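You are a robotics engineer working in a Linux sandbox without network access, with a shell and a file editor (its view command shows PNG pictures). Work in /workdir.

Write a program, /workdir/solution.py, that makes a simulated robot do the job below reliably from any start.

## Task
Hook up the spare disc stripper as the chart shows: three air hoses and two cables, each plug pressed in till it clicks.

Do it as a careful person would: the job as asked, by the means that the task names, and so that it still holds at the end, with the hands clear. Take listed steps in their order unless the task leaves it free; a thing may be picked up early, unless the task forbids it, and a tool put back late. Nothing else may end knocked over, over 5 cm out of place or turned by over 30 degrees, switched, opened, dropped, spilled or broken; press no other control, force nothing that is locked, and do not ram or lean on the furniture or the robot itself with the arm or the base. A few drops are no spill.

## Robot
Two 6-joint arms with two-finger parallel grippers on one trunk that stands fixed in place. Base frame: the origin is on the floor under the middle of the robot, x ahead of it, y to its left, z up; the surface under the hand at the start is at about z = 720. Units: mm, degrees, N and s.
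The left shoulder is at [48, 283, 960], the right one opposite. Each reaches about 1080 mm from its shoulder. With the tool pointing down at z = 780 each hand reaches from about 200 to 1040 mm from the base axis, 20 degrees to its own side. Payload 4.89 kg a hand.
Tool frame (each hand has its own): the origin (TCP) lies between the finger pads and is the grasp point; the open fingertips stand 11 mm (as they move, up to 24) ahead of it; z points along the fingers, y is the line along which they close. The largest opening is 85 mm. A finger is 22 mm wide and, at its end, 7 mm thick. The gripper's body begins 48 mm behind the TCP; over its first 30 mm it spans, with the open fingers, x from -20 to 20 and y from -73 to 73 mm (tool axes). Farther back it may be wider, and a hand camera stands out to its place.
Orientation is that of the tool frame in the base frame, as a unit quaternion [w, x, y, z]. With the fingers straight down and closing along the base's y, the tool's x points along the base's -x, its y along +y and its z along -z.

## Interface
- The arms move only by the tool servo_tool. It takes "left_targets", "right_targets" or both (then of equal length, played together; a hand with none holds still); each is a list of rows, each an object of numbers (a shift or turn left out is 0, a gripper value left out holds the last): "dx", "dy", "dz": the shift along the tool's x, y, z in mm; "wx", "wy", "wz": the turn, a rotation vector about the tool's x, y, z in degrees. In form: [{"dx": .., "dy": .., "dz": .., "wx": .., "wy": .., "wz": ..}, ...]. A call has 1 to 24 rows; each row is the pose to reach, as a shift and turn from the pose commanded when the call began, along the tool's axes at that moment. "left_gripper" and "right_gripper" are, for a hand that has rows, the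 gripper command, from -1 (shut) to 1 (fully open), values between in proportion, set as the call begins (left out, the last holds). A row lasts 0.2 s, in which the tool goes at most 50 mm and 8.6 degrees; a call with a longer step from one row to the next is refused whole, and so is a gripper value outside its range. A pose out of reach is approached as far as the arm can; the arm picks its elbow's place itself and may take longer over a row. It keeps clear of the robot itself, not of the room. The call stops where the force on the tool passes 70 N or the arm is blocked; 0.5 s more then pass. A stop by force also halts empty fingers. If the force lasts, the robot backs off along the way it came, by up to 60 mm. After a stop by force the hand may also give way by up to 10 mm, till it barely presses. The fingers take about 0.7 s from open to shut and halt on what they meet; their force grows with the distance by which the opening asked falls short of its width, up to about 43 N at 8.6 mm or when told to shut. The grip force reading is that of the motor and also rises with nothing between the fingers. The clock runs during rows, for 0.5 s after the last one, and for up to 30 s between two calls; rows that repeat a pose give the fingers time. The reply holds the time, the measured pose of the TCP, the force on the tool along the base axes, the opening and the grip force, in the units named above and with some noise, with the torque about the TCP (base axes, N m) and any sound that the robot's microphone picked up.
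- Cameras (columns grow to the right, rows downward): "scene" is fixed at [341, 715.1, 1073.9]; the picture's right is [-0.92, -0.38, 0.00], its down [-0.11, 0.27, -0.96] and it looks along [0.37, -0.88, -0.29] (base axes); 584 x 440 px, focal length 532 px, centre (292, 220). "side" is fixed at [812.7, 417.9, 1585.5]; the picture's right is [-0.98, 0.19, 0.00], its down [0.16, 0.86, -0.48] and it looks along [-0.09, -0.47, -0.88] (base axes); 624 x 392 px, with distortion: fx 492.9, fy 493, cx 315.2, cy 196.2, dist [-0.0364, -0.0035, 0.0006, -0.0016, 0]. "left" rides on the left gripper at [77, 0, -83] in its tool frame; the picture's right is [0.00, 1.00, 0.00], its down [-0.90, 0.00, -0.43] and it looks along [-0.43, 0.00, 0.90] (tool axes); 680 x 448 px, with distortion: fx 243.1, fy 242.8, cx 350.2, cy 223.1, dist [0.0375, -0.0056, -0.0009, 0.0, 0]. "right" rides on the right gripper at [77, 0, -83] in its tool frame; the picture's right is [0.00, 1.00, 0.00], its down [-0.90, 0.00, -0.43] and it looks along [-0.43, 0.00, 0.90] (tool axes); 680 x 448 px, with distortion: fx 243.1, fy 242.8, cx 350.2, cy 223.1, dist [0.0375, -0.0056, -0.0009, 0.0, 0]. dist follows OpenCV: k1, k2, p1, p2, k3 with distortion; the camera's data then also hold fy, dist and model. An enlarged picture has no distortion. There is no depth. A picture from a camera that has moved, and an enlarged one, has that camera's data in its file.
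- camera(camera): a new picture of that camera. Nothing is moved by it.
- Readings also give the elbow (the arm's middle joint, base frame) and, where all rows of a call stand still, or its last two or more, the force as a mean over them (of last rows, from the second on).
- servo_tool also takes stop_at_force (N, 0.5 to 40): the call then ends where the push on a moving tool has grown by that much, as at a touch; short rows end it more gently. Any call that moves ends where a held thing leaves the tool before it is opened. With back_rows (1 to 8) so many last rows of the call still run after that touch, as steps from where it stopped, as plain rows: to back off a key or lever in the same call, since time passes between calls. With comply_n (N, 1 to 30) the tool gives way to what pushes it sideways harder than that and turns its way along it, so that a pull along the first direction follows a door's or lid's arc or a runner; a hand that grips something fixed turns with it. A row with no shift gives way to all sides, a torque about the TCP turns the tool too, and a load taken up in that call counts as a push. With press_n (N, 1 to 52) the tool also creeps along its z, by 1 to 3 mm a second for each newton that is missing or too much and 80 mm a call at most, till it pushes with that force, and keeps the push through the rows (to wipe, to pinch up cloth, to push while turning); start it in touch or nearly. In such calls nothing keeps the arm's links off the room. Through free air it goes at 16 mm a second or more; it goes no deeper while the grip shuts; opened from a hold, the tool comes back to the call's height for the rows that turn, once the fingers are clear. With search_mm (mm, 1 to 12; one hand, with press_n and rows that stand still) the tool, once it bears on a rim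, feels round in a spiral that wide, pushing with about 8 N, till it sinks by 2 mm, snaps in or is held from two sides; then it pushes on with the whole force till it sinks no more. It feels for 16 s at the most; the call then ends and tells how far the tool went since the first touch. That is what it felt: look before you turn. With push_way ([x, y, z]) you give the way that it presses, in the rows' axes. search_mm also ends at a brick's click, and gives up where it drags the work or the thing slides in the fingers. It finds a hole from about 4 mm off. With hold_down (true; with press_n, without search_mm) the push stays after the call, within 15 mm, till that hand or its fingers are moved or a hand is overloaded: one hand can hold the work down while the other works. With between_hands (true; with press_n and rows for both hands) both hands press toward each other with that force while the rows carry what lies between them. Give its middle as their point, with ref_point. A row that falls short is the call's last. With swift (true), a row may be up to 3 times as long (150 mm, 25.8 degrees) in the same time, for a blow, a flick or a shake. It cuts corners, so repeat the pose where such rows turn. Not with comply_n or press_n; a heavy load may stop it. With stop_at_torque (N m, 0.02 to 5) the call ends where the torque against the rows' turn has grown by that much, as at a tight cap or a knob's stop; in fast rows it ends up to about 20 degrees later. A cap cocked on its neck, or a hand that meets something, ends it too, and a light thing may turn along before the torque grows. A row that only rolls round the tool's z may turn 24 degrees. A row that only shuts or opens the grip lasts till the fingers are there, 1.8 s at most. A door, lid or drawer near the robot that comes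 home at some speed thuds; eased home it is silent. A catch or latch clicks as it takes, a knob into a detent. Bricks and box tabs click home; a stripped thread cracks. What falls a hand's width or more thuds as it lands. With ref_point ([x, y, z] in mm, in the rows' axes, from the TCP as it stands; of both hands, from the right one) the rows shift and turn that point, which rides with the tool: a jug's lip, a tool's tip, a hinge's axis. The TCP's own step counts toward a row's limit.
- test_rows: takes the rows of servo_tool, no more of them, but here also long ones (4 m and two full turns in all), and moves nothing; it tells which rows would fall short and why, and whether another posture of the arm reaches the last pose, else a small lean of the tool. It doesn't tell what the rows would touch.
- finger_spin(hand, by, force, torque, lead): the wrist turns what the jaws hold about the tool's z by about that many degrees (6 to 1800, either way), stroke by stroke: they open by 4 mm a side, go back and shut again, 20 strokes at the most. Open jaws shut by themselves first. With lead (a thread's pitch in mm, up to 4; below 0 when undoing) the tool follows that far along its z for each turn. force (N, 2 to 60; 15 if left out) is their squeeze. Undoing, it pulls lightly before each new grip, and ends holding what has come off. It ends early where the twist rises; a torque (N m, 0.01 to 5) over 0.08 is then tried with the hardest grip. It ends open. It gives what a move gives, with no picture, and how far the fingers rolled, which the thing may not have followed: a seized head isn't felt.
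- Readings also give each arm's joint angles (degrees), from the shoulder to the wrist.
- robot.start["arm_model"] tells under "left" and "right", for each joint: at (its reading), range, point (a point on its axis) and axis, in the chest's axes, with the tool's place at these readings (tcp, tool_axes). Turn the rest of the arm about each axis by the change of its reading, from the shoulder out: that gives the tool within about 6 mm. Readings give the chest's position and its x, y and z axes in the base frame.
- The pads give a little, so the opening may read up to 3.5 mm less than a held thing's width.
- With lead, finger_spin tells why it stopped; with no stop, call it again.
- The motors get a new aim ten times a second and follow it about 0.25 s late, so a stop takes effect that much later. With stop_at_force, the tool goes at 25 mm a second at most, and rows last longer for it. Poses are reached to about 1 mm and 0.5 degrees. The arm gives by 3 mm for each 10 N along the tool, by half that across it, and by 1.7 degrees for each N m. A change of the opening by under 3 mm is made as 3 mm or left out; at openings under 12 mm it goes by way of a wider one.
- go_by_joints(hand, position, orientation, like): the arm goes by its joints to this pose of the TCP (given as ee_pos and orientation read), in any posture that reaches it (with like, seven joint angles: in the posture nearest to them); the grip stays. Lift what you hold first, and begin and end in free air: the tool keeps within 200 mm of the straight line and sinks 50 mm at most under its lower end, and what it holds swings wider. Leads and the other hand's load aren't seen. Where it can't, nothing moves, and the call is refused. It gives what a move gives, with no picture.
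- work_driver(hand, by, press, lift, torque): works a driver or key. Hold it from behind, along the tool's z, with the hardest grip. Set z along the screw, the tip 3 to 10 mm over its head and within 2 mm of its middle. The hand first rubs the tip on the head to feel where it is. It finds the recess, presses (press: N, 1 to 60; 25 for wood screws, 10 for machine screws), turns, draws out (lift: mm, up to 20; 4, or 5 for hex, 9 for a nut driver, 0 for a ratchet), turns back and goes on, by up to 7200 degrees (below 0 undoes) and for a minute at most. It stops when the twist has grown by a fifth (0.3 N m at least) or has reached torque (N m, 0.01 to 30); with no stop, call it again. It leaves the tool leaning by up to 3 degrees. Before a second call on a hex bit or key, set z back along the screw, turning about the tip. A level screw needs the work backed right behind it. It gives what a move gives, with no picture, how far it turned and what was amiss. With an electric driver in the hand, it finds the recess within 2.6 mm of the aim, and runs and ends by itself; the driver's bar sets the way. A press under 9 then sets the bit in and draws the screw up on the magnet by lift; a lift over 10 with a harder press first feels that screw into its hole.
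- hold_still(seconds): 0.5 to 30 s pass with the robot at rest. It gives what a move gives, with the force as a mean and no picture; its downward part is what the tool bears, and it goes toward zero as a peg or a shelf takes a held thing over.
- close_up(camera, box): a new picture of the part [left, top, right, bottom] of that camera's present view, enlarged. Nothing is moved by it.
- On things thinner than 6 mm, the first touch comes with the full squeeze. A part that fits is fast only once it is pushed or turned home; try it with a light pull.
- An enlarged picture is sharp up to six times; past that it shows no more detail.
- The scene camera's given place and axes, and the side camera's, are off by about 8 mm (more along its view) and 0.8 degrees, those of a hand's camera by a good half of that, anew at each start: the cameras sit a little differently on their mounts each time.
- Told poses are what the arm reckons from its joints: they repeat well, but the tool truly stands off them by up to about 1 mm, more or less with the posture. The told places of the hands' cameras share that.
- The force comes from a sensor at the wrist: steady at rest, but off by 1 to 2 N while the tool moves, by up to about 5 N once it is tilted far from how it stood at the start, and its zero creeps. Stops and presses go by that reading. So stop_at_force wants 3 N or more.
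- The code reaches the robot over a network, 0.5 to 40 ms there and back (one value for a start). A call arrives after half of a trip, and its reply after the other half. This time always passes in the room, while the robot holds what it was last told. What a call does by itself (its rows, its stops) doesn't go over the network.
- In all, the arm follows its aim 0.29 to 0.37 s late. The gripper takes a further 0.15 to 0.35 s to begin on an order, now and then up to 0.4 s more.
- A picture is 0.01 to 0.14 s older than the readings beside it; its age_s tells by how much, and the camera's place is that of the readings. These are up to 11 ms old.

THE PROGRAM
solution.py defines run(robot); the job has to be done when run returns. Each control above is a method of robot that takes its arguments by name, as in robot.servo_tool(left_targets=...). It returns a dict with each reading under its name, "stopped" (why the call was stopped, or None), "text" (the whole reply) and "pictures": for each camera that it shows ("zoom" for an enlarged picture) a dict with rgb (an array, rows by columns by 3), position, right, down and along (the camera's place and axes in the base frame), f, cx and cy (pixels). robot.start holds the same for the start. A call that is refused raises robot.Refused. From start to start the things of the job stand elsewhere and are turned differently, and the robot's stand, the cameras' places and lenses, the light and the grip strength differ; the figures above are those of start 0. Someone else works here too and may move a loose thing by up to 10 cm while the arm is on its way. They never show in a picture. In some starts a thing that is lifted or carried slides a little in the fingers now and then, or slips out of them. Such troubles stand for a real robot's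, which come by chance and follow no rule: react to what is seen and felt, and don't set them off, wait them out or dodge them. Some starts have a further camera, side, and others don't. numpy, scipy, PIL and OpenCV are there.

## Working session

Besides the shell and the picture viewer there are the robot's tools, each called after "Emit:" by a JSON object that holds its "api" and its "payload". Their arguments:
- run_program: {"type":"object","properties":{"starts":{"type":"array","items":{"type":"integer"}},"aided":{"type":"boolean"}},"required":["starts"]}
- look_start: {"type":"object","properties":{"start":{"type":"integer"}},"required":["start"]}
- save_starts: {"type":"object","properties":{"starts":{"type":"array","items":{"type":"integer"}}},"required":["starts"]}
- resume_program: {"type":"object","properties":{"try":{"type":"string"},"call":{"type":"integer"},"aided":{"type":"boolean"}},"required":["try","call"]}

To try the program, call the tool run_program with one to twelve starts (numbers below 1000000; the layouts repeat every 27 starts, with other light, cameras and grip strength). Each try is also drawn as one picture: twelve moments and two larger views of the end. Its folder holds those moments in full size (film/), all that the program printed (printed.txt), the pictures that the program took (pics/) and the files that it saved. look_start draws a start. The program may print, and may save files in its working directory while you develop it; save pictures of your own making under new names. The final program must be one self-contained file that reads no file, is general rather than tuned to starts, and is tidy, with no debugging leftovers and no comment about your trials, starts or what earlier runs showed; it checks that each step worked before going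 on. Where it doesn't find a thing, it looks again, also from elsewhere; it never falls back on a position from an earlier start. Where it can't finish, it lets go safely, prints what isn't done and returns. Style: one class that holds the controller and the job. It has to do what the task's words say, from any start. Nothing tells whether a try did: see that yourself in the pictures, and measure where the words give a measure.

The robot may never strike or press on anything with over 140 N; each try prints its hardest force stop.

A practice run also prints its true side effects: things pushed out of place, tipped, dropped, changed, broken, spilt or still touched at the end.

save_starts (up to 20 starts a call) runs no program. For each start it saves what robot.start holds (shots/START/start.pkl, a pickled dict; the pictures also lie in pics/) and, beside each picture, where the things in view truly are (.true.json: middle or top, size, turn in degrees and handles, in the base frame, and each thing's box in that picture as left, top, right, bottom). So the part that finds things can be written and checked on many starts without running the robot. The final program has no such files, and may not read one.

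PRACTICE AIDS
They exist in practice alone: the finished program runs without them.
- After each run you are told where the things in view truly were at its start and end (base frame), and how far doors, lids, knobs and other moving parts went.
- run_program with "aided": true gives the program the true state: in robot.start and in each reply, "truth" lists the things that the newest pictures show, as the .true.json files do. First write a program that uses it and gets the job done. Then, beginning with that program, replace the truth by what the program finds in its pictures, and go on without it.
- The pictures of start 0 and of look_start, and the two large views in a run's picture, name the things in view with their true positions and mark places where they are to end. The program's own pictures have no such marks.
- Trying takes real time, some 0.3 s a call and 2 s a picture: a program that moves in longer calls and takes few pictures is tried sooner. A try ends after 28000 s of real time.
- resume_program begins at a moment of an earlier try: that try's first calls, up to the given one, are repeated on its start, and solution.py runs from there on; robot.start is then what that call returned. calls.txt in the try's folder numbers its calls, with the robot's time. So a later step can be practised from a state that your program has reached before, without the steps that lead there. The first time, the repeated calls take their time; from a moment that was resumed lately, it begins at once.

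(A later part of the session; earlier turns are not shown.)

```bash
cd /workdir && sed -n 1,420p src/d_job.py
```

```text
# ---------------------------------------------------------------- the robot and its job

def cheapest(grasps):
    return min(grasps, key=lambda grasp: grasp.cost, default=None)


class Hookup:
    """The controller of the two arms and the job that they do."""

    def __init__(self, robot):
        self.robot = robot
        self.reply = robot.start
        self.start_poses = {hand: self.pose(hand) for hand in HANDS}
        self.mounts = {hand: np.zeros(6) for hand in HANDS}
        self.white = {}
        self.plate = self.chart = None
        self.views = []
        self.seated = set()
        self.tried = []
        self.popped = False

    # ------------------------------------------------------------ moving

    def pose(self, hand):
        w, x, y, z = self.reply[hand + "_orientation"]
        return np.array(self.reply[hand + "_ee_pos"], float), Rotation.from_quat([x, y, z, w]).as_matrix()

    def opening(self, hand):
        return self.reply[hand + "_opening"]

    def holds_something(self, hand):
        return self.opening(hand) > 1.2

    def holds_plug(self, hand):
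        return abs(self.opening(hand) - 2 * BODY_RADIUS) < 2.5

    def force(self, hand):
        return np.array(self.reply.get(hand + "_mean force") or self.reply[hand + "_wrist_force"], float)

    def heard(self, sound):
        return sound in self.reply["text"].partition("heard:")[2]

    def servo(self, **arguments):
        """One call of the arms; false if it was refused, stopped or fell short."""
        try:
            self.reply = self.robot.servo_tool(**arguments)
        except self.robot.Refused:
            return False
        self.popped |= self.heard("pop")
        return not self.reply["stopped"] and "out of reach" not in self.reply["text"]

    def follow(self, paths, **options):
        """Lead each hand through its list of poses; false if something stopped it."""
        count = max(map(len, paths.values()))
        for first in range(0, count, 24):
            rows = {}
            for hand, path in paths.items():
                position, axes = self.pose(hand)
                poses = [path[min(i, len(path) - 1)] for i in range(first, min(count, first + 24))]
                steps = [np.r_[(p - position) @ axes, turn_vector(axes.T @ a)].tolist() for p, a in poses]
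                rows[hand + "_targets"] = [dict(zip(("dx", "dy", "dz", "wx", "wy", "wz"), s)) for s in steps]
            if not self.servo(**rows, **options):
                return False
        return True

    def move(self, hand, *goals, step=45.0, **options):
        return self.follow({hand: route(hand, [self.pose(hand), *goals], step)}, **options)

    def haul(self, hand, *goals):
        """Move with a lead in tow, slowly enough to stop where it snags."""
        return self.move(hand, *goals, step=18, stop_at_force=SNAG_FORCE)

    def move_both(self, *goals):
        """Move both hands, wide open, through goals that each give a pose for both."""
        paths = {hand: route(hand, [self.pose(hand)] + [goal[hand] for goal in goals + goals[-1:]]) for hand in HANDS}
        return self.follow(paths, left_gripper=1, right_gripper=1)

    def grip(self, hand, opening):
        self.servo(**{hand + "_targets": STAND_STILL, hand + "_gripper": opening / 42.5 - 1})

    def park(self, hand):
        goal = np.array([480.0, SIDE[hand] * 540, 1020]), tool_axes()
        if np.linalg.norm(goal[0] - self.pose(hand)[0]) > 20:
            self.move(hand, goal)

    def let_go(self, hand, way):
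        """Open the fingers, draw them clear along the given way and bring the hand up on its own side."""
        self.grip(hand, 27)
        clear = shifted(self.pose(hand), 45 * way)
        self.move(hand, clear, step=15)
        self.move(hand, overhead(clear), self.lookouts(0)[hand])

    # ------------------------------------------------------------ looking

    def lookouts(self, x, y=170, z=230, yaw=0, lean=0):
        """Mirrored poses of both hands over the plate, y counted from the middle of its sockets."""
        return {hand: (plate_to_base(self.plate, [x, ROW_MIDDLE + SIDE[hand] * y, z]),
                       tool_axes(self.plate[3] + SIDE[hand] * yaw, (0, lean, 0))) for hand in HANDS}

    def picture(self, hand):
        return self.robot.camera(camera=hand)["pictures"][hand]

    def view(self, hand, picture):
        view = add_colours(make_view(picture, self.mounts[hand]), self.white[hand])
        view.open = open_field(view, self.pose(hand), self.opening(hand) - 2)
        return view

    def close_up(self, hand, point, radius):
        """An enlarged view of what lies within the radius of a point, or None if it is out of sight."""
        wide = make_view(self.robot.start["pictures"][hand], self.mounts[hand])
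        position, axes = self.pose(hand)
        start_position, start_axes = self.start_poses[hand]
        at_start = start_position + start_axes @ ((point - position) @ axes)
        size = np.array(wide.rgb.shape[1::-1])
        pixel = project(wide, at_start)
        if np.any(abs(pixel - size / 2) > size / 2 - 10):
            return None
        reach = radius * wide.focal[0] / ((at_start - wide.origin) @ wide.axes[:, 2])
        half = size * np.clip(reach / size[1], 1 / 12, 1 / 2)
        middle = np.clip(pixel, half, size - half)
        box = np.rint(np.r_[middle - half, middle + half]).astype(int).tolist()
        return self.view(hand, self.robot.close_up(camera=hand, box=box)["pictures"]["zoom"])

    def socket(self, name):
        return plate_to_base(self.plate, SOCKETS[name])

    def calibrate(self):
        """Find the plate, and from its sockets how the cameras sit on the hands; false if that fails."""
        for x, y, z in ((677, 170, 950), (620, 260, 1000), (760, 200, 1000)):
            self.move_both({hand: (np.array([x, SIDE[hand] * y, z], float), tool_axes()) for hand in HANDS})
            pictures = {hand: self.picture(hand) for hand in HANDS}
            for hand in HANDS:
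                if self.plate is None:
                    self.plate = find_plate(make_view(pictures[hand], self.mounts[hand]))
            if self.plate is not None:
                break
        else:
            return False
        first_pictures, sightings, error = pictures, [], np.inf
        for place in (None, (40, 170, 140, 0, 15), (0, 200, 160, -75), (0, 210, 160, 75), (-10, 170, 150, 0, -45)):
            if place:
                self.move_both(self.lookouts(*place))
                pictures = {hand: self.picture(hand) for hand in HANDS}
            for hand, picture in pictures.items():
                found = find_sockets(make_view(picture, self.mounts[hand]), {n: self.socket(n) for n in SOCKETS}, 19)
                if found:
                    sightings.append((hand, picture, found))
                    self.plate, self.mounts, error = adjust(self.plate, self.mounts, sightings)
        for hand, picture in first_pictures.items():
            self.white[hand] = white_of(make_view(picture, self.mounts[hand]), self.plate)
        return error < 1.5

    def survey(self, x, y):
        """Take a wide picture with each hand from a lookout."""
        self.move_both(self.lookouts(x, y))
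        return [self.view(hand, self.picture(hand)) for hand in HANDS]

    def guess_plugs(self, views, colour):
        """Where loose plugs of a colour may lie, the likeliest first and no place twice."""
        anchors = self.seated.intersection(CHART[colour])

        def allowed(points):
            free = self.clearance(points) > 2
            for name in anchors:
                free &= np.linalg.norm(points - self.socket(name), axis=-1) < LEAD_LENGTH[colour] + 40
            return free

        guesses, lookalikes = [], PAINTED_BLOCKS.get(colour, []) + [seated_box(name) for name in anchors]
        for guess in plug_guesses(views, colour, self.plate, allowed, lookalikes):
            known = [other.centre for other in guesses]
            if guess.likeness > 0.35 and self.is_loose(guess) and not near(guess.centre, known, 20):
                guesses.append(guess)
        return guesses

    def is_loose(self, plug):
        places = [self.socket(name) + height * UP for name in self.seated for height in (10, 20, 30)]
        return self.clearance(plug.centre) > 1 and not near(plug.centre, places, 13)

    def find_plugs(self, colour, count):
        """Up to so many loose plugs of a colour, each confirmed in enlarged pictures."""
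        plugs, self.views = [], []
        lookouts = [BACK_LOOKOUT, FRONT_LOOKOUT][::-1 if colour == "blue" else 1] + FURTHER_LOOKOUTS
        for number, lookout in enumerate(lookouts):
            views = self.survey(*lookout)
            self.views += views
            for guess in self.guess_plugs(views, colour)[:count + 3]:
                known = [plug.centre for plug in plugs]
                if len(plugs) < count and not near(guess.centre, known, 14):
                    plug = self.confirm(guess)
                    if plug and self.is_loose(plug) and not near(plug.centre, known, 14):
                        plugs.append(plug)
            if len(plugs) == count or (plugs and number):
                break
        return plugs

    def confirm(self, guess):
        """The plug that enlarged pictures from both hands show at a guess, or None."""
        views = [view for view in (self.close_up(hand, guess.centre, 42) for hand in HANDS) if view]
        fits = [fit for fit in (measure_plug(view, guess) for view in views) if fit]
        if not fits:
            return None
        best = max(fits, key=lambda fit: fit.support)
        fits += [measure_plug(view, best) for view in views if view.origin is not best.eye]
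        seconds = [fit for fit in fits if fit and fit.eye is not best.eye
                   and angle_between(fit.axis, best.axis) < 20 and np.linalg.norm(fit.centre - best.centre) < 20]
        if seconds and best.support > 0.55:
            return fuse([best, max(seconds, key=lambda fit: fit.support)])
        return fuse([best]) if best.support > 0.68 else None

    def look_again(self, hand, plug):
        """A plug as the nearby hand now sees it, or None."""
        view = self.close_up(hand, plug.centre, 42)
        fit = view and measure_plug(view, plug)
        if not fit or angle_between(fit.axis, plug.axis) > 40:
            return None
        unmoved = np.linalg.norm(np.cross(fit.centre - plug.centre, unit(fit.centre - fit.eye))) < 2
        return fuse([fit] + plug.fits if unmoved else [fit])

    def look_in_hand(self, grasp):
        """Measure how the plug now sits between the fingers; returns it as seen there, or None."""
        position, axes = self.pose(grasp.hand)
        view = self.holds_plug(grasp.hand) and self.close_up(
            grasp.hand, position + axes @ (grasp.held.centre - 3 * grasp.held.axis), 31)
        held = view and measure_held(view, (position, axes), grasp.plug.colour, grasp.held)
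        grasp.held = held or grasp.held
        return held or None

    # ------------------------------------------------------------ room to move

    def clearance(self, points):
        """The distance of points from the bench, the stripper, its seated plugs and the chart."""
        plugs = [seated_box(name) for name in self.seated]
        gaps = box_distance(base_to_plate(self.plate, points), [PLATE] + BLOCKS + FITTINGS + plugs)
        if self.chart is not None:
            local = base_to_plate(self.chart, points)
            before = local @ np.cross(CHART_SLOPE, [0, 1, 0])
            gaps = np.minimum(gaps, np.maximum(before, abs(local[..., 1]) - CHART_HALF_WIDTH - 8) - 4)
        return np.minimum(gaps, points[..., 2] - BENCH_Z)

    def solid(self, points):
        """Where no lead can be; well in front of the plate one may hang down over the bench's edge."""
        return (self.clearance(points) < 0) & (base_to_plate(self.plate, points)[..., 0] > PLATE[0] - 80)

    def has_room(self, hand, poses, opening, margin=1.1):
        """Whether the arm reaches these poses with the hand clear of everything solid."""
        arms = [posture(hand, *pose) for pose in poses]
        if not all(arm.reaches for arm in arms):
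            return False
        corners = np.concatenate([arm.corners for arm in arms])
        if (SIDE[hand] * np.r_[corners, [p for p, _ in poses]][:, 1]).min() < -300:
            return False
        return self.clearance(corners).min() > 60 and all(
            self.clearance(position + hand_points(opening) @ axes.T).min() > margin for position, axes in poses)

    def clutter(self, points):
        """For points near the bench: 0 where a wide picture shows it or the plate bare, up to 1 where none does."""
        on_plate = box_distance(base_to_plate(self.plate, points) * [1, 1, 0], [PLATE])
        bare = np.zeros(points.shape[:-1])
        for view in self.views:
            pixels = project(view, points)
            match = (sample(view.maps["grey"], pixels) * (on_plate < 3)
                     + sample(view.maps["bench"], pixels) * (on_plate > -3))
            bare = np.maximum(bare, np.minimum(match, 1) * sample(view.open, pixels))
        return 1 - bare

    # ------------------------------------------------------------ planning

    def anchor(self, colour):
        """The socket that already holds one end of a lead, or None."""
        return next((self.socket(name) for name in CHART[colour] if name in self.seated), None)

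    def grasps(self, plug, styles, radius=BODY_RADIUS, openings=(22,)):
        """The ways to take a plug, or a thinner piece of lead, in these styles that have room; the best first."""
        steepness, anchor = abs(plug.axis[2]), self.anchor(plug.colour)
        outward = -heading(self.plate[3]) if anchor is None else unit(plug.centre - anchor)
        _, top, across = plug_frame(plug.axis, UP if steepness < 0.9 else outward).T
        grasps = []
        for opening in openings:
            spots = [plug.centre + (GRIP_STATION + s) * plug.axis + side * t * across - radius / 2 * top
                     for s in (-6, 0, 6) for t in np.linspace(radius + 4, opening / 2 + 8, 4) for side in (-1, 1)]
            crowding = 150 * self.clutter(np.array(spots)).mean() + (openings[0] - opening)
            for (cost, lean, depth, camera_side), roll in itertools.product(styles, ROLLS):
                held, to_wrist = hold(lean, depth, camera_side), heading(roll)[:2] @ [top, across]
                pose = tool_pose(held, plug.centre, plug.axis, to_wrist)
                cost += crowding + abs(roll) * (1 - 0.85 * steepness)
                grasps += [Record(plug=plug, hand=hand, held=held, to_wrist=to_wrist, pose=pose, opening=opening,
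                                  cost=cost - SIDE[hand] * plug.centre[1] / 100, socket=None, overhang=0, aim=plug)
                           for hand in HANDS if pose[1][2, 2] < -0.35]
        for grasp in sorted(grasps, key=lambda grasp: grasp.cost):
            arm = posture(grasp.hand, *grasp.pose)
            if arm.reaches and abs(arm.roll) < 163:
                way_in = [shifted(grasp.pose, gap * grasp.to_wrist) for gap in (0, 10, 25, 45)]
                if self.has_room(grasp.hand, way_in + [overhead(way_in[-1])], grasp.opening):
                    yield grasp

    def seating_pose(self, grasp):
        """The tool pose with the held plug home in its socket, or None."""
        for yaw in (0, -15, 15, -30, 30):
            pose = tool_pose(grasp.held, self.socket(grasp.socket) + SEATED_HEIGHT * UP, -UP,
                             -heading(self.plate[3] + SIDE[grasp.hand] * yaw))
            if self.has_room(grasp.hand, [shifted(pose, gap * UP) for gap in (4, 70)], 27):
                return pose
        return None

    def trouble(self, plug, name, other):
        """How badly the other, loose plug of a lead would be placed once this one is in the named socket."""
        offset = (other.centre - self.socket(name)) * [1, 1, 0]
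        distance, span = np.linalg.norm(offset), LEAD_LENGTH[plug.colour] - 60
        local = base_to_plate(self.plate, self.socket(name) + offset * span / distance) * [1, 1, 0]
        overtaken = (plug.centre - other.centre)[1] * offset[1] > 0
        coiled = local[0] > 0 and offset[1] * TOWARD_MATE[name] < 0.3 * distance
        return ((0.05 if local[0] > 0 else 0.2) * max(distance - span, 0) + 0.2 * max(span - distance, 0)
                + max(45 - box_distance(local, BLOCKS), 0) + 0.4 * max(-130 - local[0], 0)
                + 10 * overtaken + 40 * coiled)

    def would_coil(self, grasp):
        """Whether a second plug would go from the far side of the first up to a higher socket.

        That twists the lead into a coil, which then gets under the plug.
        """
        plug, anchor = grasp.plug, self.anchor(grasp.plug.colour)
        return (anchor is not None and self.socket(grasp.socket)[2] > anchor[2] + 20
                and plug.centre[0] > self.plate[0] and plug.axis[1] * TOWARD_MATE[grasp.socket] > 0)

    def setbacks(self, plug):
        return sum(np.linalg.norm(plug.centre - place) < 15 for place in self.tried)

    def plan_plugging(self, plugs, names):
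        """The best grasp from which a plug goes straight into one of the sockets, or None."""
        plans = []
        for plug, name in itertools.product(plugs, names):
            if self.setbacks(plug) < 2:
                for grasp in itertools.islice(self.grasps(plug, PLUGGING_STYLES), 12):
                    grasp.socket = name
                    if self.seating_pose(grasp):
                        grasp.cost += 40 * self.setbacks(plug) + ((plug.centre - self.socket(name))[1] / 70) ** 2
                        grasp.cost += sum(self.trouble(plug, name, other) for other in plugs if other is not plug)
                        plans.append(grasp)
                        break
        return cheapest(plans)

    def resting_pose(self, grasp, start):
        """A tool pose that lays a plug down near the grasp's aim, clear and easy to take (or None), and its cost."""
        hand, plug, roll = grasp.hand, grasp.aim, posture(grasp.hand, *start).roll
        places = level_grid([40, ROW_MIDDLE, BODY_RADIUS], 180, LAYING_HALF_WIDTH, 12).reshape(-1, 3)
        places = plate_to_base(self.plate, places[box_distance(places * [1, 1, 0], [PLATE]) > 25])
        moves, anchor = np.linalg.norm(places - plug.centre, axis=1), self.anchor(plug.colour)
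        good = (moves > 30) & (moves < 420)
        if anchor is not None:
            good &= abs(np.linalg.norm(places - anchor, axis=1) - LEAD_LENGTH[plug.colour] + 90) < 35
        if not good.any():
            return None, np.inf
        places, moves = places[good], moves[good]
        mate_side = sum(TOWARD_MATE[name] for name in self.seated.intersection(CHART[plug.colour]))
        patch = level_grid([-8, 0, -5], 30, 28, 4)[::3].reshape(-1, 3)
        costs, angles = [], np.arange(-120, 121, 15.0)
        for angle in angles:
            axis = heading(angle)
            trail = (places - 120 * axis) - (plug.centre - 120 * plug.axis)
            if anchor is None:
                strain = 0.5 * np.linalg.norm(trail, axis=1) + 1.5 * np.maximum(-trail @ plug.axis, 0)
                strain += angle_between(axis, plug.axis)
            else:
                strain = 200 * np.linalg.norm(unit(places - anchor) - axis, axis=1) + 400 * (angle * mate_side <= 0)
            crowding = self.clutter(places[:, None] + patch @ turn([0, 0, angle]).T).mean(1)
            costs.append(1500 * crowding + 0.4 * moves + strain)
        for index in np.argsort(costs, axis=None)[:3000]:
            axis, centre = heading(angles[index // len(places)]), places[index % len(places)]
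            position, axes = tool_pose(grasp.held, centre - grasp.overhang * axis + 0.5 * UP, axis, UP)
            position[2] = max(position[2], BENCH_Z + 1 - (hand_points(27) @ axes[2]).min())
            if (abs(posture(hand, position, axes).roll - roll) < 180
                    and self.has_room(hand, [(position + gap * UP, axes) for gap in (1, 60)], 27)):
                takes = [tool_pose(hold(45, 6.5), centre + [20, 0, 0], turn([0, 0, a]) @ axis, UP) for a in (-18, 18)]
                if any(self.has_room(taker, takes, 28) for taker in HANDS):
                    return (position, axes), np.ravel(costs)[index]
        return None, np.inf

    def plan_shifting(self, plugs):
        """The best grasp with which to lay a plug somewhere better, or None."""
        plans = {}
        for number, plug in enumerate(plugs):
            if self.setbacks(plug) < 4:
                for grasp in itertools.islice(self.grasps(plug, SHIFTING_STYLES), 30):
                    plans.setdefault((number, grasp.hand, grasp.held.axis[0] > 0), grasp)
        for grasp in plans.values():
            grasp.cost += 40 * self.setbacks(grasp.plug) + self.resting_pose(grasp, grasp.pose)[1] / 5
        return cheapest(grasp for grasp in plans.values() if grasp.cost < np.inf)

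    def plan_drawing(self, plugs):
        """Where only one plug of a loose lead lies in the open: the grasp that draws the other out by it."""
        places = [base_to_plate(self.plate, plug.centre) * [1, 1, 0] for plug in plugs]
        free = [(plug, place) for plug, place in zip(plugs, places) if box_distance(place, CRAMPED) > 0]
        if len(free) != 1:
            return None
        plug, (x, y, _) = free[0]
        way = np.sign(plug.centre[1] - trace_lead(self.views, plug, 160, self.plate, self.solid)[0][-1, 1])
        y = np.clip(y + 230 * way, ROW_MIDDLE - LAYING_HALF_WIDTH, ROW_MIDDLE + LAYING_HALF_WIDTH)
        goal = plate_to_base(self.plate, [200 if x > 0 else -130, y, BODY_RADIUS])
        plans = []
        for grasp in itertools.islice(self.grasps(plug, SHIFTING_STYLES), 12):
            grasp.aim = Record(colour=plug.colour, centre=goal, axis=heading(80 * way))
            if rest := self.resting_pose(grasp, grasp.pose)[0]:
                grasp.cost += np.linalg.norm(rest[0] - goal) / 5
                plans.append(grasp)
        return cheapest(plans)

    def plan_tugging(self, colour, plugs):
        """The best grasp of a lead, for when its plug cannot be taken or is not seen; or None."""
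        if len(self.views) < 6:
            self.views += self.survey(*FURTHER_LOOKOUTS[0])
        traces = [trace_lead(self.views, plug, 140, self.plate, self.solid) for plug in plugs]
        if not plugs and self.anchor(colour) is not None:
            root = Record(colour=colour, centre=self.anchor(colour) + SEATED_HEIGHT * UP, axis=-UP)
            points, plainness = trace_lead(self.views, root, LEAD_LENGTH[colour], self.plate, self.solid)
            traces = [(points[:10:-1], plainness[:10:-1])]
        plans = []
        for points, plainness in traces:
            plainness[points[:, 2] < BENCH_Z - 3] = 0
            points[:, 2] = np.maximum(points[:, 2], BENCH_Z + 2)
            for i in range(2, len(points) - 1, 2):
```

```bash
cd /workdir && sed -n 421,900p src/d_job.py
```

```text
                axis, doubt = unit(points[i - 1] - points[i + 1]), 1 - plainness[i - 1:i + 2].min()
                piece = Record(colour=colour, centre=points[i] - GRIP_STATION * axis, axis=axis)
                grasp = doubt < 0.8 and next(self.grasps(piece, TUGGING_STYLES, 2, (28, 17)), None)
                if grasp:
                    grasp.overhang = 8 * i + 15
                    grasp.aim = Record(colour=colour, centre=piece.centre + grasp.overhang * axis, axis=axis)
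                    grasp.cost += 0.3 * grasp.overhang + 80 * doubt + 40 * self.setbacks(piece)
                    plans.append(grasp)
        return cheapest(plans)

    # ------------------------------------------------------------ handling plugs

    def approach(self, grasp):
        """Clear the other arm away and bring the hand, opened just enough, close over its grasp."""
        self.park(HANDS[grasp.hand == "left"])
        above = shifted(grasp.pose, 45 * grasp.to_wrist)
        return self.move(grasp.hand, overhead(above), above, **{grasp.hand + "_gripper": grasp.opening / 42.5 - 1})

    def pick(self, grasp):
        """Take a plug, following it by eye until the fingers stand round it; false if it is not in them."""
        hand, roll = grasp.hand, posture(grasp.hand, *grasp.pose).roll
        plug = self.approach(grasp) and self.look_again(hand, grasp.plug)
        if not plug:
            return False
        for _ in range(3):
            grasp.pose = tool_pose(grasp.held, plug.centre, plug.axis, grasp.to_wrist)
            way_in = [shifted(grasp.pose, gap * grasp.to_wrist) for gap in (18, 2.5)]
            wrist_flips = abs(posture(hand, *grasp.pose).roll - roll) > 90
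            if wrist_flips or not self.has_room(hand, way_in, grasp.opening, margin=-1):
                return False
            if (self.pose(hand)[0] - grasp.pose[0]) @ grasp.to_wrist > 25:
                self.move(hand, way_in[0], step=15)
            self.move(hand, grasp.pose, step=4, stop_at_force=6)
            before, plug = plug, self.look_again(hand, plug)
            if not plug or abs((plug.centre - before.centre) @ before.axis) < 2.5:
                break
        if (self.pose(hand)[0] - grasp.pose[0]) @ grasp.to_wrist > BODY_RADIUS:
            self.tried.append(grasp.plug.centre)
            return False
        self.grip(hand, 0)
        return self.opening(hand) > 10 and self.move(hand, shifted(self.pose(hand), 45 * grasp.to_wrist), step=12)

    def slackened(self, grasp, pose):
        """A pose drawn in toward the lead's seated plug, so far that the lead does not pull on it."""
        anchor = self.anchor(grasp.plug.colour)
        if anchor is None:
            return pose
        offset = pose[0] + pose[1] @ grasp.held.centre - (anchor + 40 * UP)
        reach = np.sqrt(max((LEAD_LENGTH[grasp.plug.colour] - grasp.overhang) ** 2 - offset[2] ** 2, 0))
        return shifted(pose, min(reach - np.hypot(*offset[:2]), 0) * unit(offset * [1, 1, 0]))

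    def lay_down(self, grasp):
        """Lay a held plug, or one that hangs on its held lead, on a clear spot or back where it was; let go."""
        hand, start = grasp.hand, self.pose(grasp.hand)
        if self.holds_something(hand):
            rest = self.resting_pose(grasp, start)[0] or grasp.pose
            touchdown = shifted(rest, 0.4 * grasp.overhang * rest[1] @ grasp.held.axis)
            line = base_to_plate(self.plate, np.linspace(start[0], rest[0], 30)) * [1, 1, 0]
            height = BENCH_Z + min((130 if box_distance(line, BLOCKS).min() < 25 else 65) + 0.9 * grasp.overhang, 175)
            raised = [self.slackened(grasp, (np.r_[(0.85 * a[0] + 0.15 * b[0])[:2], max(height, a[0][2])], a[1]))
                      for a, b in ((start, rest), (touchdown, start))]
            if not self.haul(hand, *raised, shifted(rest, 12 * UP)) and self.holds_something(hand):
                rest = grasp.pose
                self.haul(hand, shifted(start, max(self.pose(hand)[0][2] - start[0][2] - 15, 0) * UP), start)
            if self.holds_something(hand):
                self.move(hand, rest, step=4, stop_at_force=5)
        self.let_go(hand, UP)

    def lay_out(self, grasp):
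        """Lift a whole lead off the plate by its held plug, and lay it out on the bench behind."""
        hand, colour, side = grasp.hand, grasp.plug.colour, SIDE[grasp.hand]
        near_end, far_end = plate_to_base(self.plate, [[160, ROW_MIDDLE + side * y, BODY_RADIUS] for y in (240, -70)])
        top, axes = shifted(self.pose(hand), (LEAD_LENGTH[colour] + 30) * UP)
        self.haul(hand, (top, axes), within_reach(hand, (np.r_[far_end[:2], top[2]], axes)))
        grasp.aim = Record(colour=colour, centre=near_end, axis=unit(near_end - far_end))
        self.lay_down(grasp)

    def tug(self, grasp):
        """Take a lead near its loose plug and lay that end somewhere better."""
        hand = grasp.hand
        self.tried.append(grasp.plug.centre)
        if not self.approach(grasp):
            return self.let_go(hand, UP)
        self.move(hand, shifted(grasp.pose, -6 * grasp.to_wrist), step=4, stop_at_force=9)
        self.grip(hand, 0)
        self.haul(hand, shifted(self.pose(hand), 30 * UP))
        self.lay_down(grasp)

    def handle(self, grasp):
        """Pick a plug up and plug it in, or else lay it down; one that came with another lead is put back."""
        hand = grasp.hand
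        self.tried.append(grasp.plug.centre)
        if not self.pick(grasp):
            return self.let_go(hand, grasp.to_wrist)
        held = self.look_in_hand(grasp)
        if self.opening(hand) > 2 * BODY_RADIUS + 0.4 or (held and not held.alone):
            self.tried.append(grasp.plug.centre)
            self.move(hand, grasp.pose, step=5, stop_at_force=5)
            return self.let_go(hand, grasp.to_wrist)
        home = grasp.socket and held and len(pad_contact(held)) > 20 and self.seating_pose(grasp)
        if home and self.carry(hand, home):
            return self.plug_in(grasp)
        return self.lay_down(grasp)

    def carry(self, hand, home):
        """Stand a plug up over its socket; from behind, cross the plate only there, clear of other leads' arches."""
        start, back, ready = self.pose(hand), heading(self.plate[3]), shifted(home, HOVER * UP)
        before = shifted(ready, 10 * UP - 40 * back)
        behind = np.clip((start[0] - before[0]) @ back, 0, 180)
        high = shifted(before, max(BENCH_Z + (150 if behind else 115) - before[0][2], 0) * UP)
        turning = route(hand, [start, high])
        abreast = (high[0] + behind * back, turning[len(turning) // 2][1]) if behind else high
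        raised = shifted(start, (abreast[0] - start[0]) * [0.3, 0.3, 1])
        return self.move(hand, raised, abreast, high, before, ready, step=22)

    # ------------------------------------------------------------ at the socket

    def plug_in(self, grasp):
        """Press a plug into the socket under it and let go; with no click, sweep the socket and try again."""
        hand = grasp.hand
        for stroke in [None] + SWEEPS:
            home = self.line_up(grasp)
            if not home:
                break
            if stroke:
                self.sweep(grasp, home, stroke)
            clicked = self.insert(hand, home)
            fully_down = self.holds_plug(hand) and (self.pose(hand)[0] - home[0])[2] < 1
            if clicked or (fully_down and stroke == SWEEPS[-1]):
                self.seated.add(grasp.socket)
                return self.let_go(hand, -home[1][:, 2])
            self.move(hand, shifted(self.pose(hand), 18 * UP), shifted(home, HOVER * UP), step=4)
        if self.holds_plug(hand):
            self.lay_down(grasp)
        else:
            self.let_go(hand, -self.pose(hand)[1][:, 2])
            self.inspect([grasp.socket])

    def line_up(self, grasp):
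        """Stand a held plug upright over its socket; returns the tool pose that seats it, or None."""
        for _ in range(4):
            self.look_in_hand(grasp)
            home = self.holds_plug(grasp.hand) and self.seating_pose(grasp)
            if not home:
                break
            if angle_between(self.pose(grasp.hand)[1] @ grasp.held.axis, -UP) < 10:
                return home
            self.move(grasp.hand, shifted(home, HOVER * UP), step=6)
        return None

    def sweep(self, grasp, home, stroke):
        """Draw the pin low across its socket, which pushes off a lead that lies there."""
        back, socket = heading(self.plate[3]), self.socket(grasp.socket)
        free = [x for x in np.linspace(*stroke, 26) if self.clearance(socket + (x + 9) * back + 2 * UP) > 0]
        start, end = (shifted(home, x * back + (PIN_LENGTH + 1.5) * UP) for x in (free[0], free[-1]))
        self.move(grasp.hand, shifted(start, 17 * UP), step=10)
        self.move(grasp.hand, start, end, step=4, stop_at_force=7)
        self.move(grasp.hand, shifted(self.pose(grasp.hand), 20 * UP), shifted(home, HOVER * UP), step=10)

    def has_entered(self, hand, home):
        return self.pose(hand)[0][2] < home[0][2] + PIN_LENGTH - 2.3

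    def push(self, hand, depth, unloaded):
        """Go down by a depth, and give way to the side as far as the force asks."""
        sideways = np.clip(SIDEWAYS_GIVE * (self.force(hand) - unloaded), -1.5, 1.5) * [1, 1, 0]
        goal = shifted(self.pose(hand), sideways - depth * UP)
        self.move(hand, goal, goal, step=3)

    def feel_for_hole(self, hand, home):
        """Let the pin find its hole, then take back most of the hand's stray, which has only tilted the plug."""
        down = (-UP @ self.pose(hand)[1]).tolist()
        self.servo(**{hand + "_targets": STAND_STILL}, press_n=9, search_mm=4, push_way=down)
        stray = (self.pose(hand)[0] - home[0]) * [1, 1, 0]
        goal = shifted(self.pose(hand), np.clip(stray, -1.2, 1.2) - stray)
        self.move(hand, goal, goal, step=3)

    def insert(self, hand, home):
        """Set the pin into its socket, press harder step by step and ease off; true if it clicked."""
        over = shifted(home, (PIN_LENGTH + 4) * UP)
        self.move(hand, over, over, step=8)
        unloaded = self.force(hand)
        self.push(hand, 10, unloaded)
        if not self.has_entered(hand, home):
            self.feel_for_hole(hand, home)
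        for force in (8, 17, 23, 28):
            short = self.pose(hand)[0][2] - home[0][2]
            if self.heard("snap") or not self.has_entered(hand, home) or short < -3:
                break
            missing = force - (self.force(hand) - unloaded)[2]
            self.push(hand, max(short - 3, 0) * (force < 10) + max(UPWARD_GIVE * missing, 1), unloaded)
        clicked = self.heard("snap")
        self.push(hand, -UPWARD_GIVE * (self.force(hand) - unloaded)[2], unloaded)
        return clicked or self.heard("snap")

    def unplug(self, name, gap=0):
        """Draw a plug that stands this far out of its socket; returns the grasp that holds it, or None."""
        self.seated.discard(name)
        plug = Record(colour=COLOUR_OF[name], centre=self.socket(name) + (SEATED_HEIGHT + gap) * UP, axis=-UP)
        for hand in sorted(HANDS, key=lambda hand: -SIDE[hand] * plug.centre[1]):
            grasp = Record(plug=plug, hand=hand, held=hold(45, 8), opening=27, socket=name, overhang=0, aim=plug)
            if home := self.seating_pose(grasp):
                grasp.pose, grasp.to_wrist = shifted(home, gap * UP), -home[1][:, 2]
                if self.approach(grasp) and self.move(hand, grasp.pose, step=5, stop_at_force=10):
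                    self.grip(hand, 0)
                    if 13 < self.opening(hand) < 17.5:
                        self.move(hand, shifted(home, HOVER * UP), step=4)
                        return grasp
                self.let_go(hand, grasp.to_wrist)
        self.seated.add(name)
        return None

    def reseat(self, gaps):
        """Draw the plugs that stand out of their sockets by these gaps, and plug them in anew."""
        for name, gap in gaps.items():
            if grasp := self.unplug(name, gap):
                self.plug_in(grasp)

    # ------------------------------------------------------------ the job

    def connect(self, colour):
        """Plug in both ends of a lead; where the second cannot be had, draw the first again and start afresh."""
        self.plug_loose_ends(colour)
        done = self.seated.intersection(CHART[colour])
        if len(done) == 1 and (grasp := self.unplug(*done)):
            self.lay_out(grasp)
            self.plug_loose_ends(colour)

    def plug_loose_ends(self, colour):
        """Look for a lead's loose plugs and handle the best placed one, till none is left or none can be had."""
        tugs = 0
        for attempt in range(12):
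            if self.popped:
                self.reseat(self.inspect(sorted(self.seated)))
            names = [name for name in CHART[colour] if name not in self.seated]
            if not names:
                return
            plugs = self.find_plugs(colour, len(names))
            grasp = self.plan_plugging(plugs, names)
            if attempt < 2 and len(names) == 2:
                grasp = self.plan_drawing(plugs) or grasp
            if not grasp or (attempt < 4 and self.would_coil(grasp)):
                grasp = self.plan_shifting(plugs) or grasp
            # Once it is plugged in, the grey cable runs over the steel and among the hoses: no place for a tug.
            may_tug = len(names) == 2 or (tugs < 2 and colour != "grey")
            if grasp:
                self.handle(grasp)
            elif may_tug and (grasp := self.plan_tugging(colour, plugs)):
                self.tug(grasp)
                tugs += len(names) == 1
            else:
                return

    def inspect(self, names):
        """See from the front which of these sockets hold a plug; returns the gaps of those that are not home."""
        self.popped &= not self.seated.issubset(names)
        readings = {}
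        for place in INSPECTION_LOOKOUTS:
            doubtful = [name for name in names if not readings.get(name) or np.median(readings[name]) > HOME_GAP]
            if not doubtful:
                break
            if self.move_both(self.lookouts(-90), self.lookouts(*place)):
                for name in doubtful:
                    view = self.close_up(HANDS[SOCKETS[name][1] < ROW_MIDDLE], self.socket(name) + 20 * UP, 32)
                    gap = view and measure_standing(view, COLOUR_OF[name], self.socket(name))
                    readings.setdefault(name, []).extend([] if gap is None else [gap])
            self.move_both(self.lookouts(-90))
        gaps = {name: np.median(seen) for name, seen in readings.items() if seen}
        self.seated = self.seated.difference(readings).union(gaps)
        return {name: gap for name, gap in gaps.items() if gap > HOME_GAP}

    def run(self):
        """Connect the leads in the chart's order, look all plugs over and make good what is amiss."""
        if not self.calibrate():
            print("Not done: the stripper's sockets were not found, so nothing is plugged in.")
            return
        for lookout in [BACK_LOOKOUT] + FURTHER_LOOKOUTS[:2]:
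            if self.chart is None:
                self.chart = find_chart(self.survey(*lookout), self.plate)
        gaps = {}
        for _ in range(5):
            self.reseat(gaps)
            for colour in CHART:
                self.connect(colour)
            gaps = self.inspect(sorted(self.seated))
            missing = [name for name in SOCKETS if name in gaps or name not in self.seated]
            if not missing:
                break
            self.tried.clear()
        for hand in HANDS:
            self.park(hand)
        print("Not done: no plug is seen home in " + ", ".join(missing) if missing else "All ten plugs are home.")


def run(robot):
    Hookup(robot).run()
```

```bash
cd /workdir && cat src/z_dev.py && cat resume.cfg && cat ed.py && cat t30.py && ls runs/050_start691796/ | head -80 && ls runs/050_start428232 | head -60 && ls shots | tr '\n' ' '
```

```text
# ======================================================== development wrapper
import pickle, time, traceback
np.set_printoptions(suppress=True, precision=1, linewidth=220)
_L = None; _J = None; _PICS = []; _T = {}
def log(*a):
    print(f"[{_J.reply['t']:.0f} c{_J.robot.n}]", *a, file=_L, flush=True)
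def _pl(p):
    if not p: return str(p)
    return f"{p.centre} h{np.degrees(np.arctan2(p.axis[1], p.axis[0])):.0f} e{np.degrees(np.arcsin(p.axis[2])):.0f}" + ''.join(f" {k[0]}{getattr(p, k):.2f}" for k in ('support', 'likeness') if hasattr(p, k))
def _hd(h):
    return str(h) if not h else f"{h.centre} lean {np.degrees(np.arctan2(h.axis[0], h.axis[2])):.1f}{'' if getattr(h, 'alone', 1) else ' CAUGHT'}"
def _truth(col):
    return [(t['centre'], t['yaw'], t.get('tilt')) for t in _T.get('last', []) if t['name'].startswith(col) and t['name'].endswith('plug')]
class _Robot:
    def __init__(self, r): self.r = r; self.start = r.start; self.Refused = r.Refused; self.n = 0
    def __getattr__(self, k):
        def f(**a):
            out = getattr(self.r, k)(**a); self.n += 1
            print(self.n, k, {q: (len(v), np.round(list(v[-1].values()), 1).tolist()) if 'targets' in q else v for q, v in a.items()}, '\n', out['text'], file=_T['texts'], flush=True)
            if out.get('truth'): _T['last'] = out['truth']
            if k == 'servo_tool' and (out['stopped'] or 'heard' in out['text'] or 'press_n' in a or 'out of reach' in out['text']):
                h = 'left' if 'left_targets' in a else 'right'
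                log('    servo', h, {q: a[q] for q in ('stop_at_force', 'press_n') if q in a}, out[h + '_ee_pos'], out[h + '_wrist_force'], 'open', out[h + '_opening'], str(out['stopped'])[:90], [l for l in out['text'].split('\n') if 'heard' in l or 'search' in l or 'out of reach' in l])
            if k == 'servo_tool' and _FILM and max(np.linalg.norm(list(v[-1].values())) for q, v in a.items() if 'targets' in q) > 25 and _J.chart is not None:
                _snap()
            return out
        return f
_FILM = False
def _snap():
    S = _J.robot.start['pictures']; cam = 'side' if 'side' in S else 'scene'
    px = project(make_view(S[cam], np.zeros(6)), plate_to_base(_J.plate, [[x, y, z] for x in (-170, 230) for y in (-380, 330) for z in (0, 130)]))
    h, w = S[cam]['rgb'].shape[:2]; box = np.r_[np.maximum(px.min(0), 0), np.minimum(px.max(0), [w, h])].astype(int).tolist()
    n = _J.robot.n; im = _J.robot.close_up(camera=cam, box=box)['pictures']['zoom']['rgb']; cv2.imwrite(f'f{n:03d}.png', im[..., ::-1])
def _wrap(owner, name, show):
    old = owner[name] if isinstance(owner, dict) else getattr(owner, name, None)
    if old is None: return
    def f(*a, **k):
        t = time.process_time(); out = old(*a, **k); s = show(out, *a)
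        if s is not None: log(name, s, f"({time.process_time() - t:.1f}s)")
        return out
    if isinstance(owner, dict): owner[name] = f
    else: setattr(owner, name, f)
def _gr(g, *a):
    return str(g) if not g else f"{g.hand} {_pl(g.plug)} -> {g.socket} held {_hd(g.held)} wrist {g.to_wrist.round(2).tolist()} open {g.opening} cost {g.cost:.0f}"
def _view(v, s, hand, p):
    q = {k: x for k, x in p.items() if k != 'rgb'}
    cv2.imwrite(f'v{s.robot.n:03d}.png', p['rgb'][..., ::-1])
    q.update(hand=hand, tool=s.pose(hand), opening=s.opening(hand), n=s.robot.n, truth=_T.get('last'), seated=set(s.seated)); _PICS.append(q)
def _state(s):
    pickle.dump({k: v for k, v in vars(s).items() if k not in ('robot', 'reply', 'views')}, open(f'state_{s.robot.n}.pkl', 'wb'))
_wrap(Hookup, 'view', _view)
_wrap(Hookup, 'calibrate', lambda o, s: f"{o} {s.plate} {s.mounts}")
_wrap(globals(), 'find_chart', lambda o, *a: str(o))
_wrap(globals(), 'measure_plug', lambda o, v, g: '      ' + _pl(o))
_wrap(Hookup, 'confirm', lambda o, s, g: f"  {_pl(g)} => {_pl(o)}")
_wrap(Hookup, 'find_plugs', lambda o, s, c, n: f"{c} {n} {[_pl(p) for p in o]} TRUE {_truth(c)}")
_wrap(Hookup, 'plan_drawing', lambda g, *a: g and _gr(g) + f' aim {g.aim.centre}')
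_wrap(Hookup, 'plan_plugging', _gr); _wrap(Hookup, 'plan_shifting', _gr); _wrap(Hookup, 'plan_tugging', _gr)
_wrap(Hookup, 'pick', lambda o, s, g: f"{o} open {s.opening(g.hand)}")
_wrap(Hookup, 'look_in_hand', lambda o, s, g: f"{o and _hd(g.held)} open {s.opening(g.hand)} " + (f"base {s.pose(g.hand)[0] + s.pose(g.hand)[1] @ g.held.centre} tilt {angle_between(s.pose(g.hand)[1] @ g.held.axis, -UP):.1f}" if o else '') + f" TRUE {_truth(g.plug.colour)}")
_wrap(Hookup, 'insert', lambda o, s, h, home, *a: f"{o} off {s.pose(h)[0] - home[0]}")
_wrap(Hookup, 'sweep', lambda o, s, g, home, k: f"{k}")
_wrap(Hookup, 'reseat', lambda o, s, *a: (_state(s), f"{a}")[1])
_wrap(globals(), 'measure_standing', lambda o, v, c, k: f'{c} {k} {o and round(o, 1)}')
_wrap(Hookup, 'tug', lambda o, s, g: (_state(s), 'done')[1])
_wrap(Hookup, 'unplug', lambda o, s, *a: f"{a} {bool(o)}"); _wrap(Hookup, 'lay_out', lambda o, s, g: (_state(s), 'done')[1])
_wrap(Hookup, 'haul', lambda o, *a: None if o else 'FAILED')
_wrap(Hookup, 'carry', lambda o, *a: None if o else 'FAILED')
_wrap(Hookup, 'lay_down', lambda o, s, g: 'done')
_wrap(Hookup, 'resting_pose', lambda o, *a: f"      {o[0] and o[0][0]} cost {o[1]:.0f}")
_wrap(Hookup, 'inspect', lambda o, s, *a: f"{o} {sorted(s.seated)}")
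_wrap(Hookup, 'handle', lambda o, s, g: (_state(s), f"seated {len(s.seated)} real {time.time() - _T['t0']:.0f}")[1])
def run(robot):
    global _L, _J
    _L = open('log.txt', 'w'); _T['t0'] = time.time()
    _J = Hookup(_Robot(robot)); _T['texts'] = open('texts.txt', 'w')
    exec(open('/workdir/dev.cfg').read(), globals())
    if robot.start['t'] > 1:
        cfg = eval(open('/workdir/resume.cfg').read())
        if isinstance(cfg, list):
            _t = lambda c: float(open('/workdir/runs/' + c['state'].split('/')[0] + '/calls.txt').read().split('\n')[c['call'] - 1].split()[1])
            cfg = min(cfg, key=lambda c: abs(_t(c) - robot.start['t']))
        st = pickle.load(open('/workdir/runs/' + cfg['state'], 'rb')); vars(_J).update(st); _J.robot.n = cfg['call']
        _J.robot.start = pickle.load(open(f"/workdir/shots/{cfg['start']}/start.pkl", 'rb')) if 'start' in cfg else robot.start
        Hookup.calibrate = lambda s: True
        if cfg.get('code'): Hookup.run = lambda s: exec(cfg['code'], globals(), dict(self=s))
    try:
        _J.run()
    except Exception:
        log(traceback.format_exc()); print('CRASH', traceback.format_exc()[-300:])
    pickle.dump(dict(pics=_PICS, **{k: v for k, v in vars(_J).items() if k not in ('robot', 'reply', 'views')}), open('data.pkl', 'wb'))
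    log('END', sorted(set(SOCKETS) - _J.seated), 'real', round(time.time() - _T['t0']))
[{'state': '039_start344421/state_166.pkl', 'call': 185, 'start': 344421, 'code': '\ndef show(self,tag):\n    P.append(self.robot.camera(camera="left"))\nglobals()["P"]=[]\nfor k in range(36):\n    time.sleep(0.05); show(self,"wait")\nfor i,r in enumerate(P):\n    cv2.imwrite(f"q{i}.png",r["pictures"]["left"]["rgb"][...,::-1]); log(i,r["text"][:22].replace(chr(10)," "),[(t["centre"],t.get("yaw"),t.get("tilt")) for t in r["truth"] if t["name"].startswith("green")])\n'}]import re
def rep(f,a,b):
    s=open('/workdir/src/'+f).read(); assert s.count(a)==1,(s.count(a),a); open('/workdir/src/'+f,'w').write(s.replace(a,b))
def setdef(f,name,new):
    """Replace a function or method by new text."""
    s=open('/workdir/src/'+f).read()
    m=re.search(r'^( *)def %s\('%name,s,re.M); ind=m.group(1)
    e=re.compile(r'\n\n+(?=%s\S)'%(' {0,%d}'%len(ind))+r'|\Z').search(s,m.end())
    open('/workdir/src/'+f,'w').write(s[:m.start()]+new.strip('\n')+s[e.start():] if new else s[:m.start()]+s[e.end():])
import sys,pickle
from lib import *
rows=[]
for spec in sys.argv[1:]:
    run,a,b,name=spec.split(':'); d=pickle.load(open(f'runs/{run}/data.pkl','rb')); s=plate_to_base(d['plate'],SOCKETS[name]); ims=[]
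    for p in d['pics']:
        if int(a)<=p['n']<=int(b) and p.get('dist') is not None and p['opening']>80:
            im=cv2.imread(f"runs/{run}/v{p['n']:03d}.png"); v=make_view(dict(p,rgb=im),d['mounts'][p['hand']])
            if v.focal[0]>300: continue
            c=project(v,s)
            if not(0<c[0]<680 and 0<c[1]<448): continue
            k=3.2; M=np.array([[k,0,210-k*c[0]],[0,k,210-k*c[1]]]); o=cv2.warpAffine(im,M,(420,420),flags=cv2.INTER_CUBIC)
            cv2.putText(o,f"{run[-6:]} {p['n']} {name}",(3,14),0,0.5,(0,255,255)); ims.append(o)
    ims=(ims+[np.zeros((420,420,3),np.uint8)]*4)[:4]; rows.append(np.hstack(ims))
cv2.imwrite('tmp/m.png',np.vstack(rows))
calls.txt
data.pkl
film
film.png
log.txt
pics
printed.txt
solution.py
state_120.pkl
state_135.pkl
state_162.pkl
state_18.pkl
state_189.pkl
state_239.pkl
state_267.pkl
state_328.pkl
state_336.pkl
state_364.pkl
state_375.pkl
state_395.pkl
state_415.pkl
state_434.pkl
state_45.pkl
state_453.pkl
state_472.pkl
state_491.pkl
state_509.pkl
state_528.pkl
state_547.pkl
state_566.pkl
state_587.pkl
state_614.pkl
state_633.pkl
state_652.pkl
state_678.pkl
state_689.pkl
state_707.pkl
state_71.pkl
state_725.pkl
state_743.pkl
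state_761.pkl
state_779.pkl
state_797.pkl
state_815.pkl
state_833.pkl
state_851.pkl
state_868.pkl
state_886.pkl
state_912.pkl
state_99.pkl
texts.txt
v017.png
v018.png
v020.png
v021.png
v022.png
v023.png
v024.png
v027.png
v030.png
v033.png
v036.png
v047.png
v048.png
v049.png
v050.png
v053.png
v056.png
v059.png
v062.png
v073.png
v074.png
v075.png
v076.png
v077.png
v078.png
v081.png
v084.png
v087.png
v090.png
calls.txt
data.pkl
film
film.png
log.txt
pics
printed.txt
solution.py
state_114.pkl
state_177.pkl
state_18.pkl
state_242.pkl
state_275.pkl
state_289.pkl
state_303.pkl
state_317.pkl
state_335.pkl
state_351.pkl
state_369.pkl
state_373.pkl
state_400.pkl
state_426.pkl
state_446.pkl
state_45.pkl
state_475.pkl
state_504.pkl
state_531.pkl
state_557.pkl
state_569.pkl
state_596.pkl
state_615.pkl
state_642.pkl
state_73.pkl
texts.txt
v017.png
v018.png
v020.png
v021.png
v022.png
v023.png
v024.png
v027.png
v030.png
v033.png
v036.png
v047.png
v048.png
v049.png
v050.png
v053.png
v056.png
v059.png
v062.png
v075.png
v076.png
v077.png
v078.png
v079.png
v080.png
v081.png
0 1 10 11 12 13 14 15 16 17 18 19 2 20 21 22 23 24 25 26 27 28 3 344421 39 393693 4 47 5 54 6 63800 674226 7 767585 8 9 
```

```bash
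cd /workdir && cat h2.sh lg.sh; sh h2.sh 050_start428232 050_start680794 | cut -c1-200 | head -80
```

```text
python3 hic.py "$@" | grep -v "plan_plugging None\|haul FAILED" | sed 's/ -> None//; s/ held \[[^]]*\]//; s/ wrist \[[^]]*\]//; s/TRUE.*//; s/{.stop_at_force.: /F/; s/ open 22 cost/ cost/; s/ 727.9//g; s/(\(left\|right\) hand)//; s/\.[0-9]\b//g; s/ e-\?0\b//g' | uniq | cut -c1-115
cut -c1-${2:-215} runs/$1/log.txt | grep -v "measure_plug\|^  \|confirm\|handle seated\|calibrate" | sed -e "s/(right hand)\|(left hand)//; s/: the force on the tool changed by as much as was asked; the c\?//; s/{'stop_at_force': \([0-9]*\)}/F\1/; s/ None \[\]//; s/([0-9.]*s)$//; s/\.0\b//g; s/, / /g; s/  */ /g"
== 050_start428232
[98 c65] servo right {'press_n': 9} [658 294 783] [-1 1 0] open 15 row 3 : it sank and bears again or is held from 
[148 c102] servo left {'press_n': 9} [679 189 794] [-2 -1 6] open 15 None []
[168 c104] insert False off [ 2 1 11] 
[170 c106] look_in_hand [ 1 -0 24] lean 63 open 15 base [694 181 795] tilt 17 
[234 c146] insert False off [-0 0 4] 
[245 c151] sweep (-22 28) 
[257 c158] insert False off [-0 -0 3] 
[269 c163] sweep (16 -45) 
[282 c170] insert False off [-0 0 3] 
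[347 c211] insert False off [ 0 -0 4] 
[358 c216] sweep (-22 28) 
[371 c223] insert False off [-0 -0. 4. ] 
[383 c228] sweep (16 -45) 
[395 c235] insert False off [-0 -0 2] 
[470 c280] find_plugs red 1 ['[795 -12] h-66'] 
[470 c280] plan_shifting right [795 -12] h-66 lean 120 cost 86 
[481 c285] servo right F6} [794 -8 759] [1 0 0] open 21 row 5 F; the []
[483 c286] pick False open 21 
[494 c294] find_plugs red 1 ['[793. -15] h-72'] 
[494 c294] plan_shifting right [793. -15] h-72 lean 90 cost 127 
[506 c299] servo right F6} [792 -3 757] [0 -0 1] open 21 row 6 F; the []
[508 c300] pick False open 21 
[519 c308] find_plugs red 1 ['[792 -15] h-72'] 
[519 c308] plan_shifting right [792 -15] h-72 lean 90 cost 215 
[531 c313] servo right F6} [791 -4 757] [0 -0 1] open 21 row 6 F; the []
[533 c314] pick False open 21 
[544 c322] find_plugs red 1 ['[792 -16.] h-73'] 
[544 c322] plan_shifting None 
[548 c325] plan_tugging left [773. 44 726] h-87 e7 lean 65 open 28 cost 70 
[559 c328] servo left F9} [773 60 750] [-1 -0 1] open 27 row 14 F; the []
[588 c340] find_plugs red 1 ['[778 -48.] h-84'] 
[588 c340] plan_shifting None 
[593 c343] plan_tugging left [780 78 728] h-85 e7 lean 90 open 28 cost 61 
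[604 c346] servo left F9} [779 92 750] [-0 0 1] open 28 row 14 F; the []
[622 c356] find_plugs red 1 ['[778 -48] h-83'] 
[622 c356] plan_shifting None 
[636 c361] servo left {} [682 181 815] [1 -1 -1] open 15 None ['heard: pop']
[638 c361] unplug ('A') True 
[704 c373] inspect {} ['AIR' 'P'] 
[796 c432] find_plugs green 2 ['[777 44] h-159' '[777 373.] h91'] 
[796 c432] plan_drawing left [777 373.] h91 lean 75 cost 28 aim [899 529 728] 
[859 c464] look_in_hand [ 2 -0 27] lean 64 open 15 base [697 -27 797] tilt 12 
[912 c495] servo left {'press_n': 9} [678 140 787] [0 -1 0] open 15 row 3 : it sank and bears again or is held from
[1029 c563] plan_plugging left [953 5] h-89 -> EYE lean 45 cost 72 
[1039 c566] pick False open 21 
[1117 c612] servo right {} [890 -190 869] [-0 1 -0] open 0 row 6 : the held thing left the tool []
[1119 c612] carry FAILED 
[1191 c656] END [] real 1413
== 050_start680794
[28 c24] find_plugs blue 2 ['[601 56] h89' '[ 597 -284] h-87'] 
[28 c24] plan_shifting right [ 597 -284] h-87 lean 90 cost 19 
[102 c63] insert False off [ 0 -0 3] 
[111 c68] sweep (-22 28) 
[115 c71] servo right {'press_n': 9} [655 200 781] [0 -0 3] open 15 row 3 : it sank and bears again or is held from
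[135 c77] insert False off [-0 0 3] 
[147 c82] sweep (16 -45) 
[159 c89] insert False off [ 0 -0 4] 
[238 c121] insert False off [-1 -0 3] 
[249 c126] sweep (-22 28) 
[310 c168] plan_plugging left [802 12 744] h80 e-54 -> SHUT lean 45 cost 21 
[319 c171] pick False open 21 
[366 c199] insert False off [-0 -0 3] 
[377 c204] sweep (-22 28) 
[398 c217] find_plugs red 1 ['[773. 181] h101'] 
[398 c217] plan_shifting left [773. 181] h101 lean 90 cost 42 
[412 c224] pick False open 2 
[470 c259] plan_drawing left [767. 409] h81 lean 90 cost 5 aim [897 429 728. ] 
[470 c259] plan_plugging left [767. 409] h81 -> OPEN lean 45 cost 88 
[483 c262] pick False open 22 
[494 c271] plan_drawing left [728 412] h98 lean 90 cost 5 aim [897 429 728. ] 
[494 c271] plan_plugging left [728 412] h98 -> OPEN lean 45 cost 86 
[506 c274] pick False open 22 
[605 c338] find_plugs grey 2 ['[ 889 -190] h-103' '[952. 196.] h78'] 
[605 c338] plan_shifting right [ 889 -190] h-103 lean 90 cost 39 
[841 c476] END [] real 1057
```

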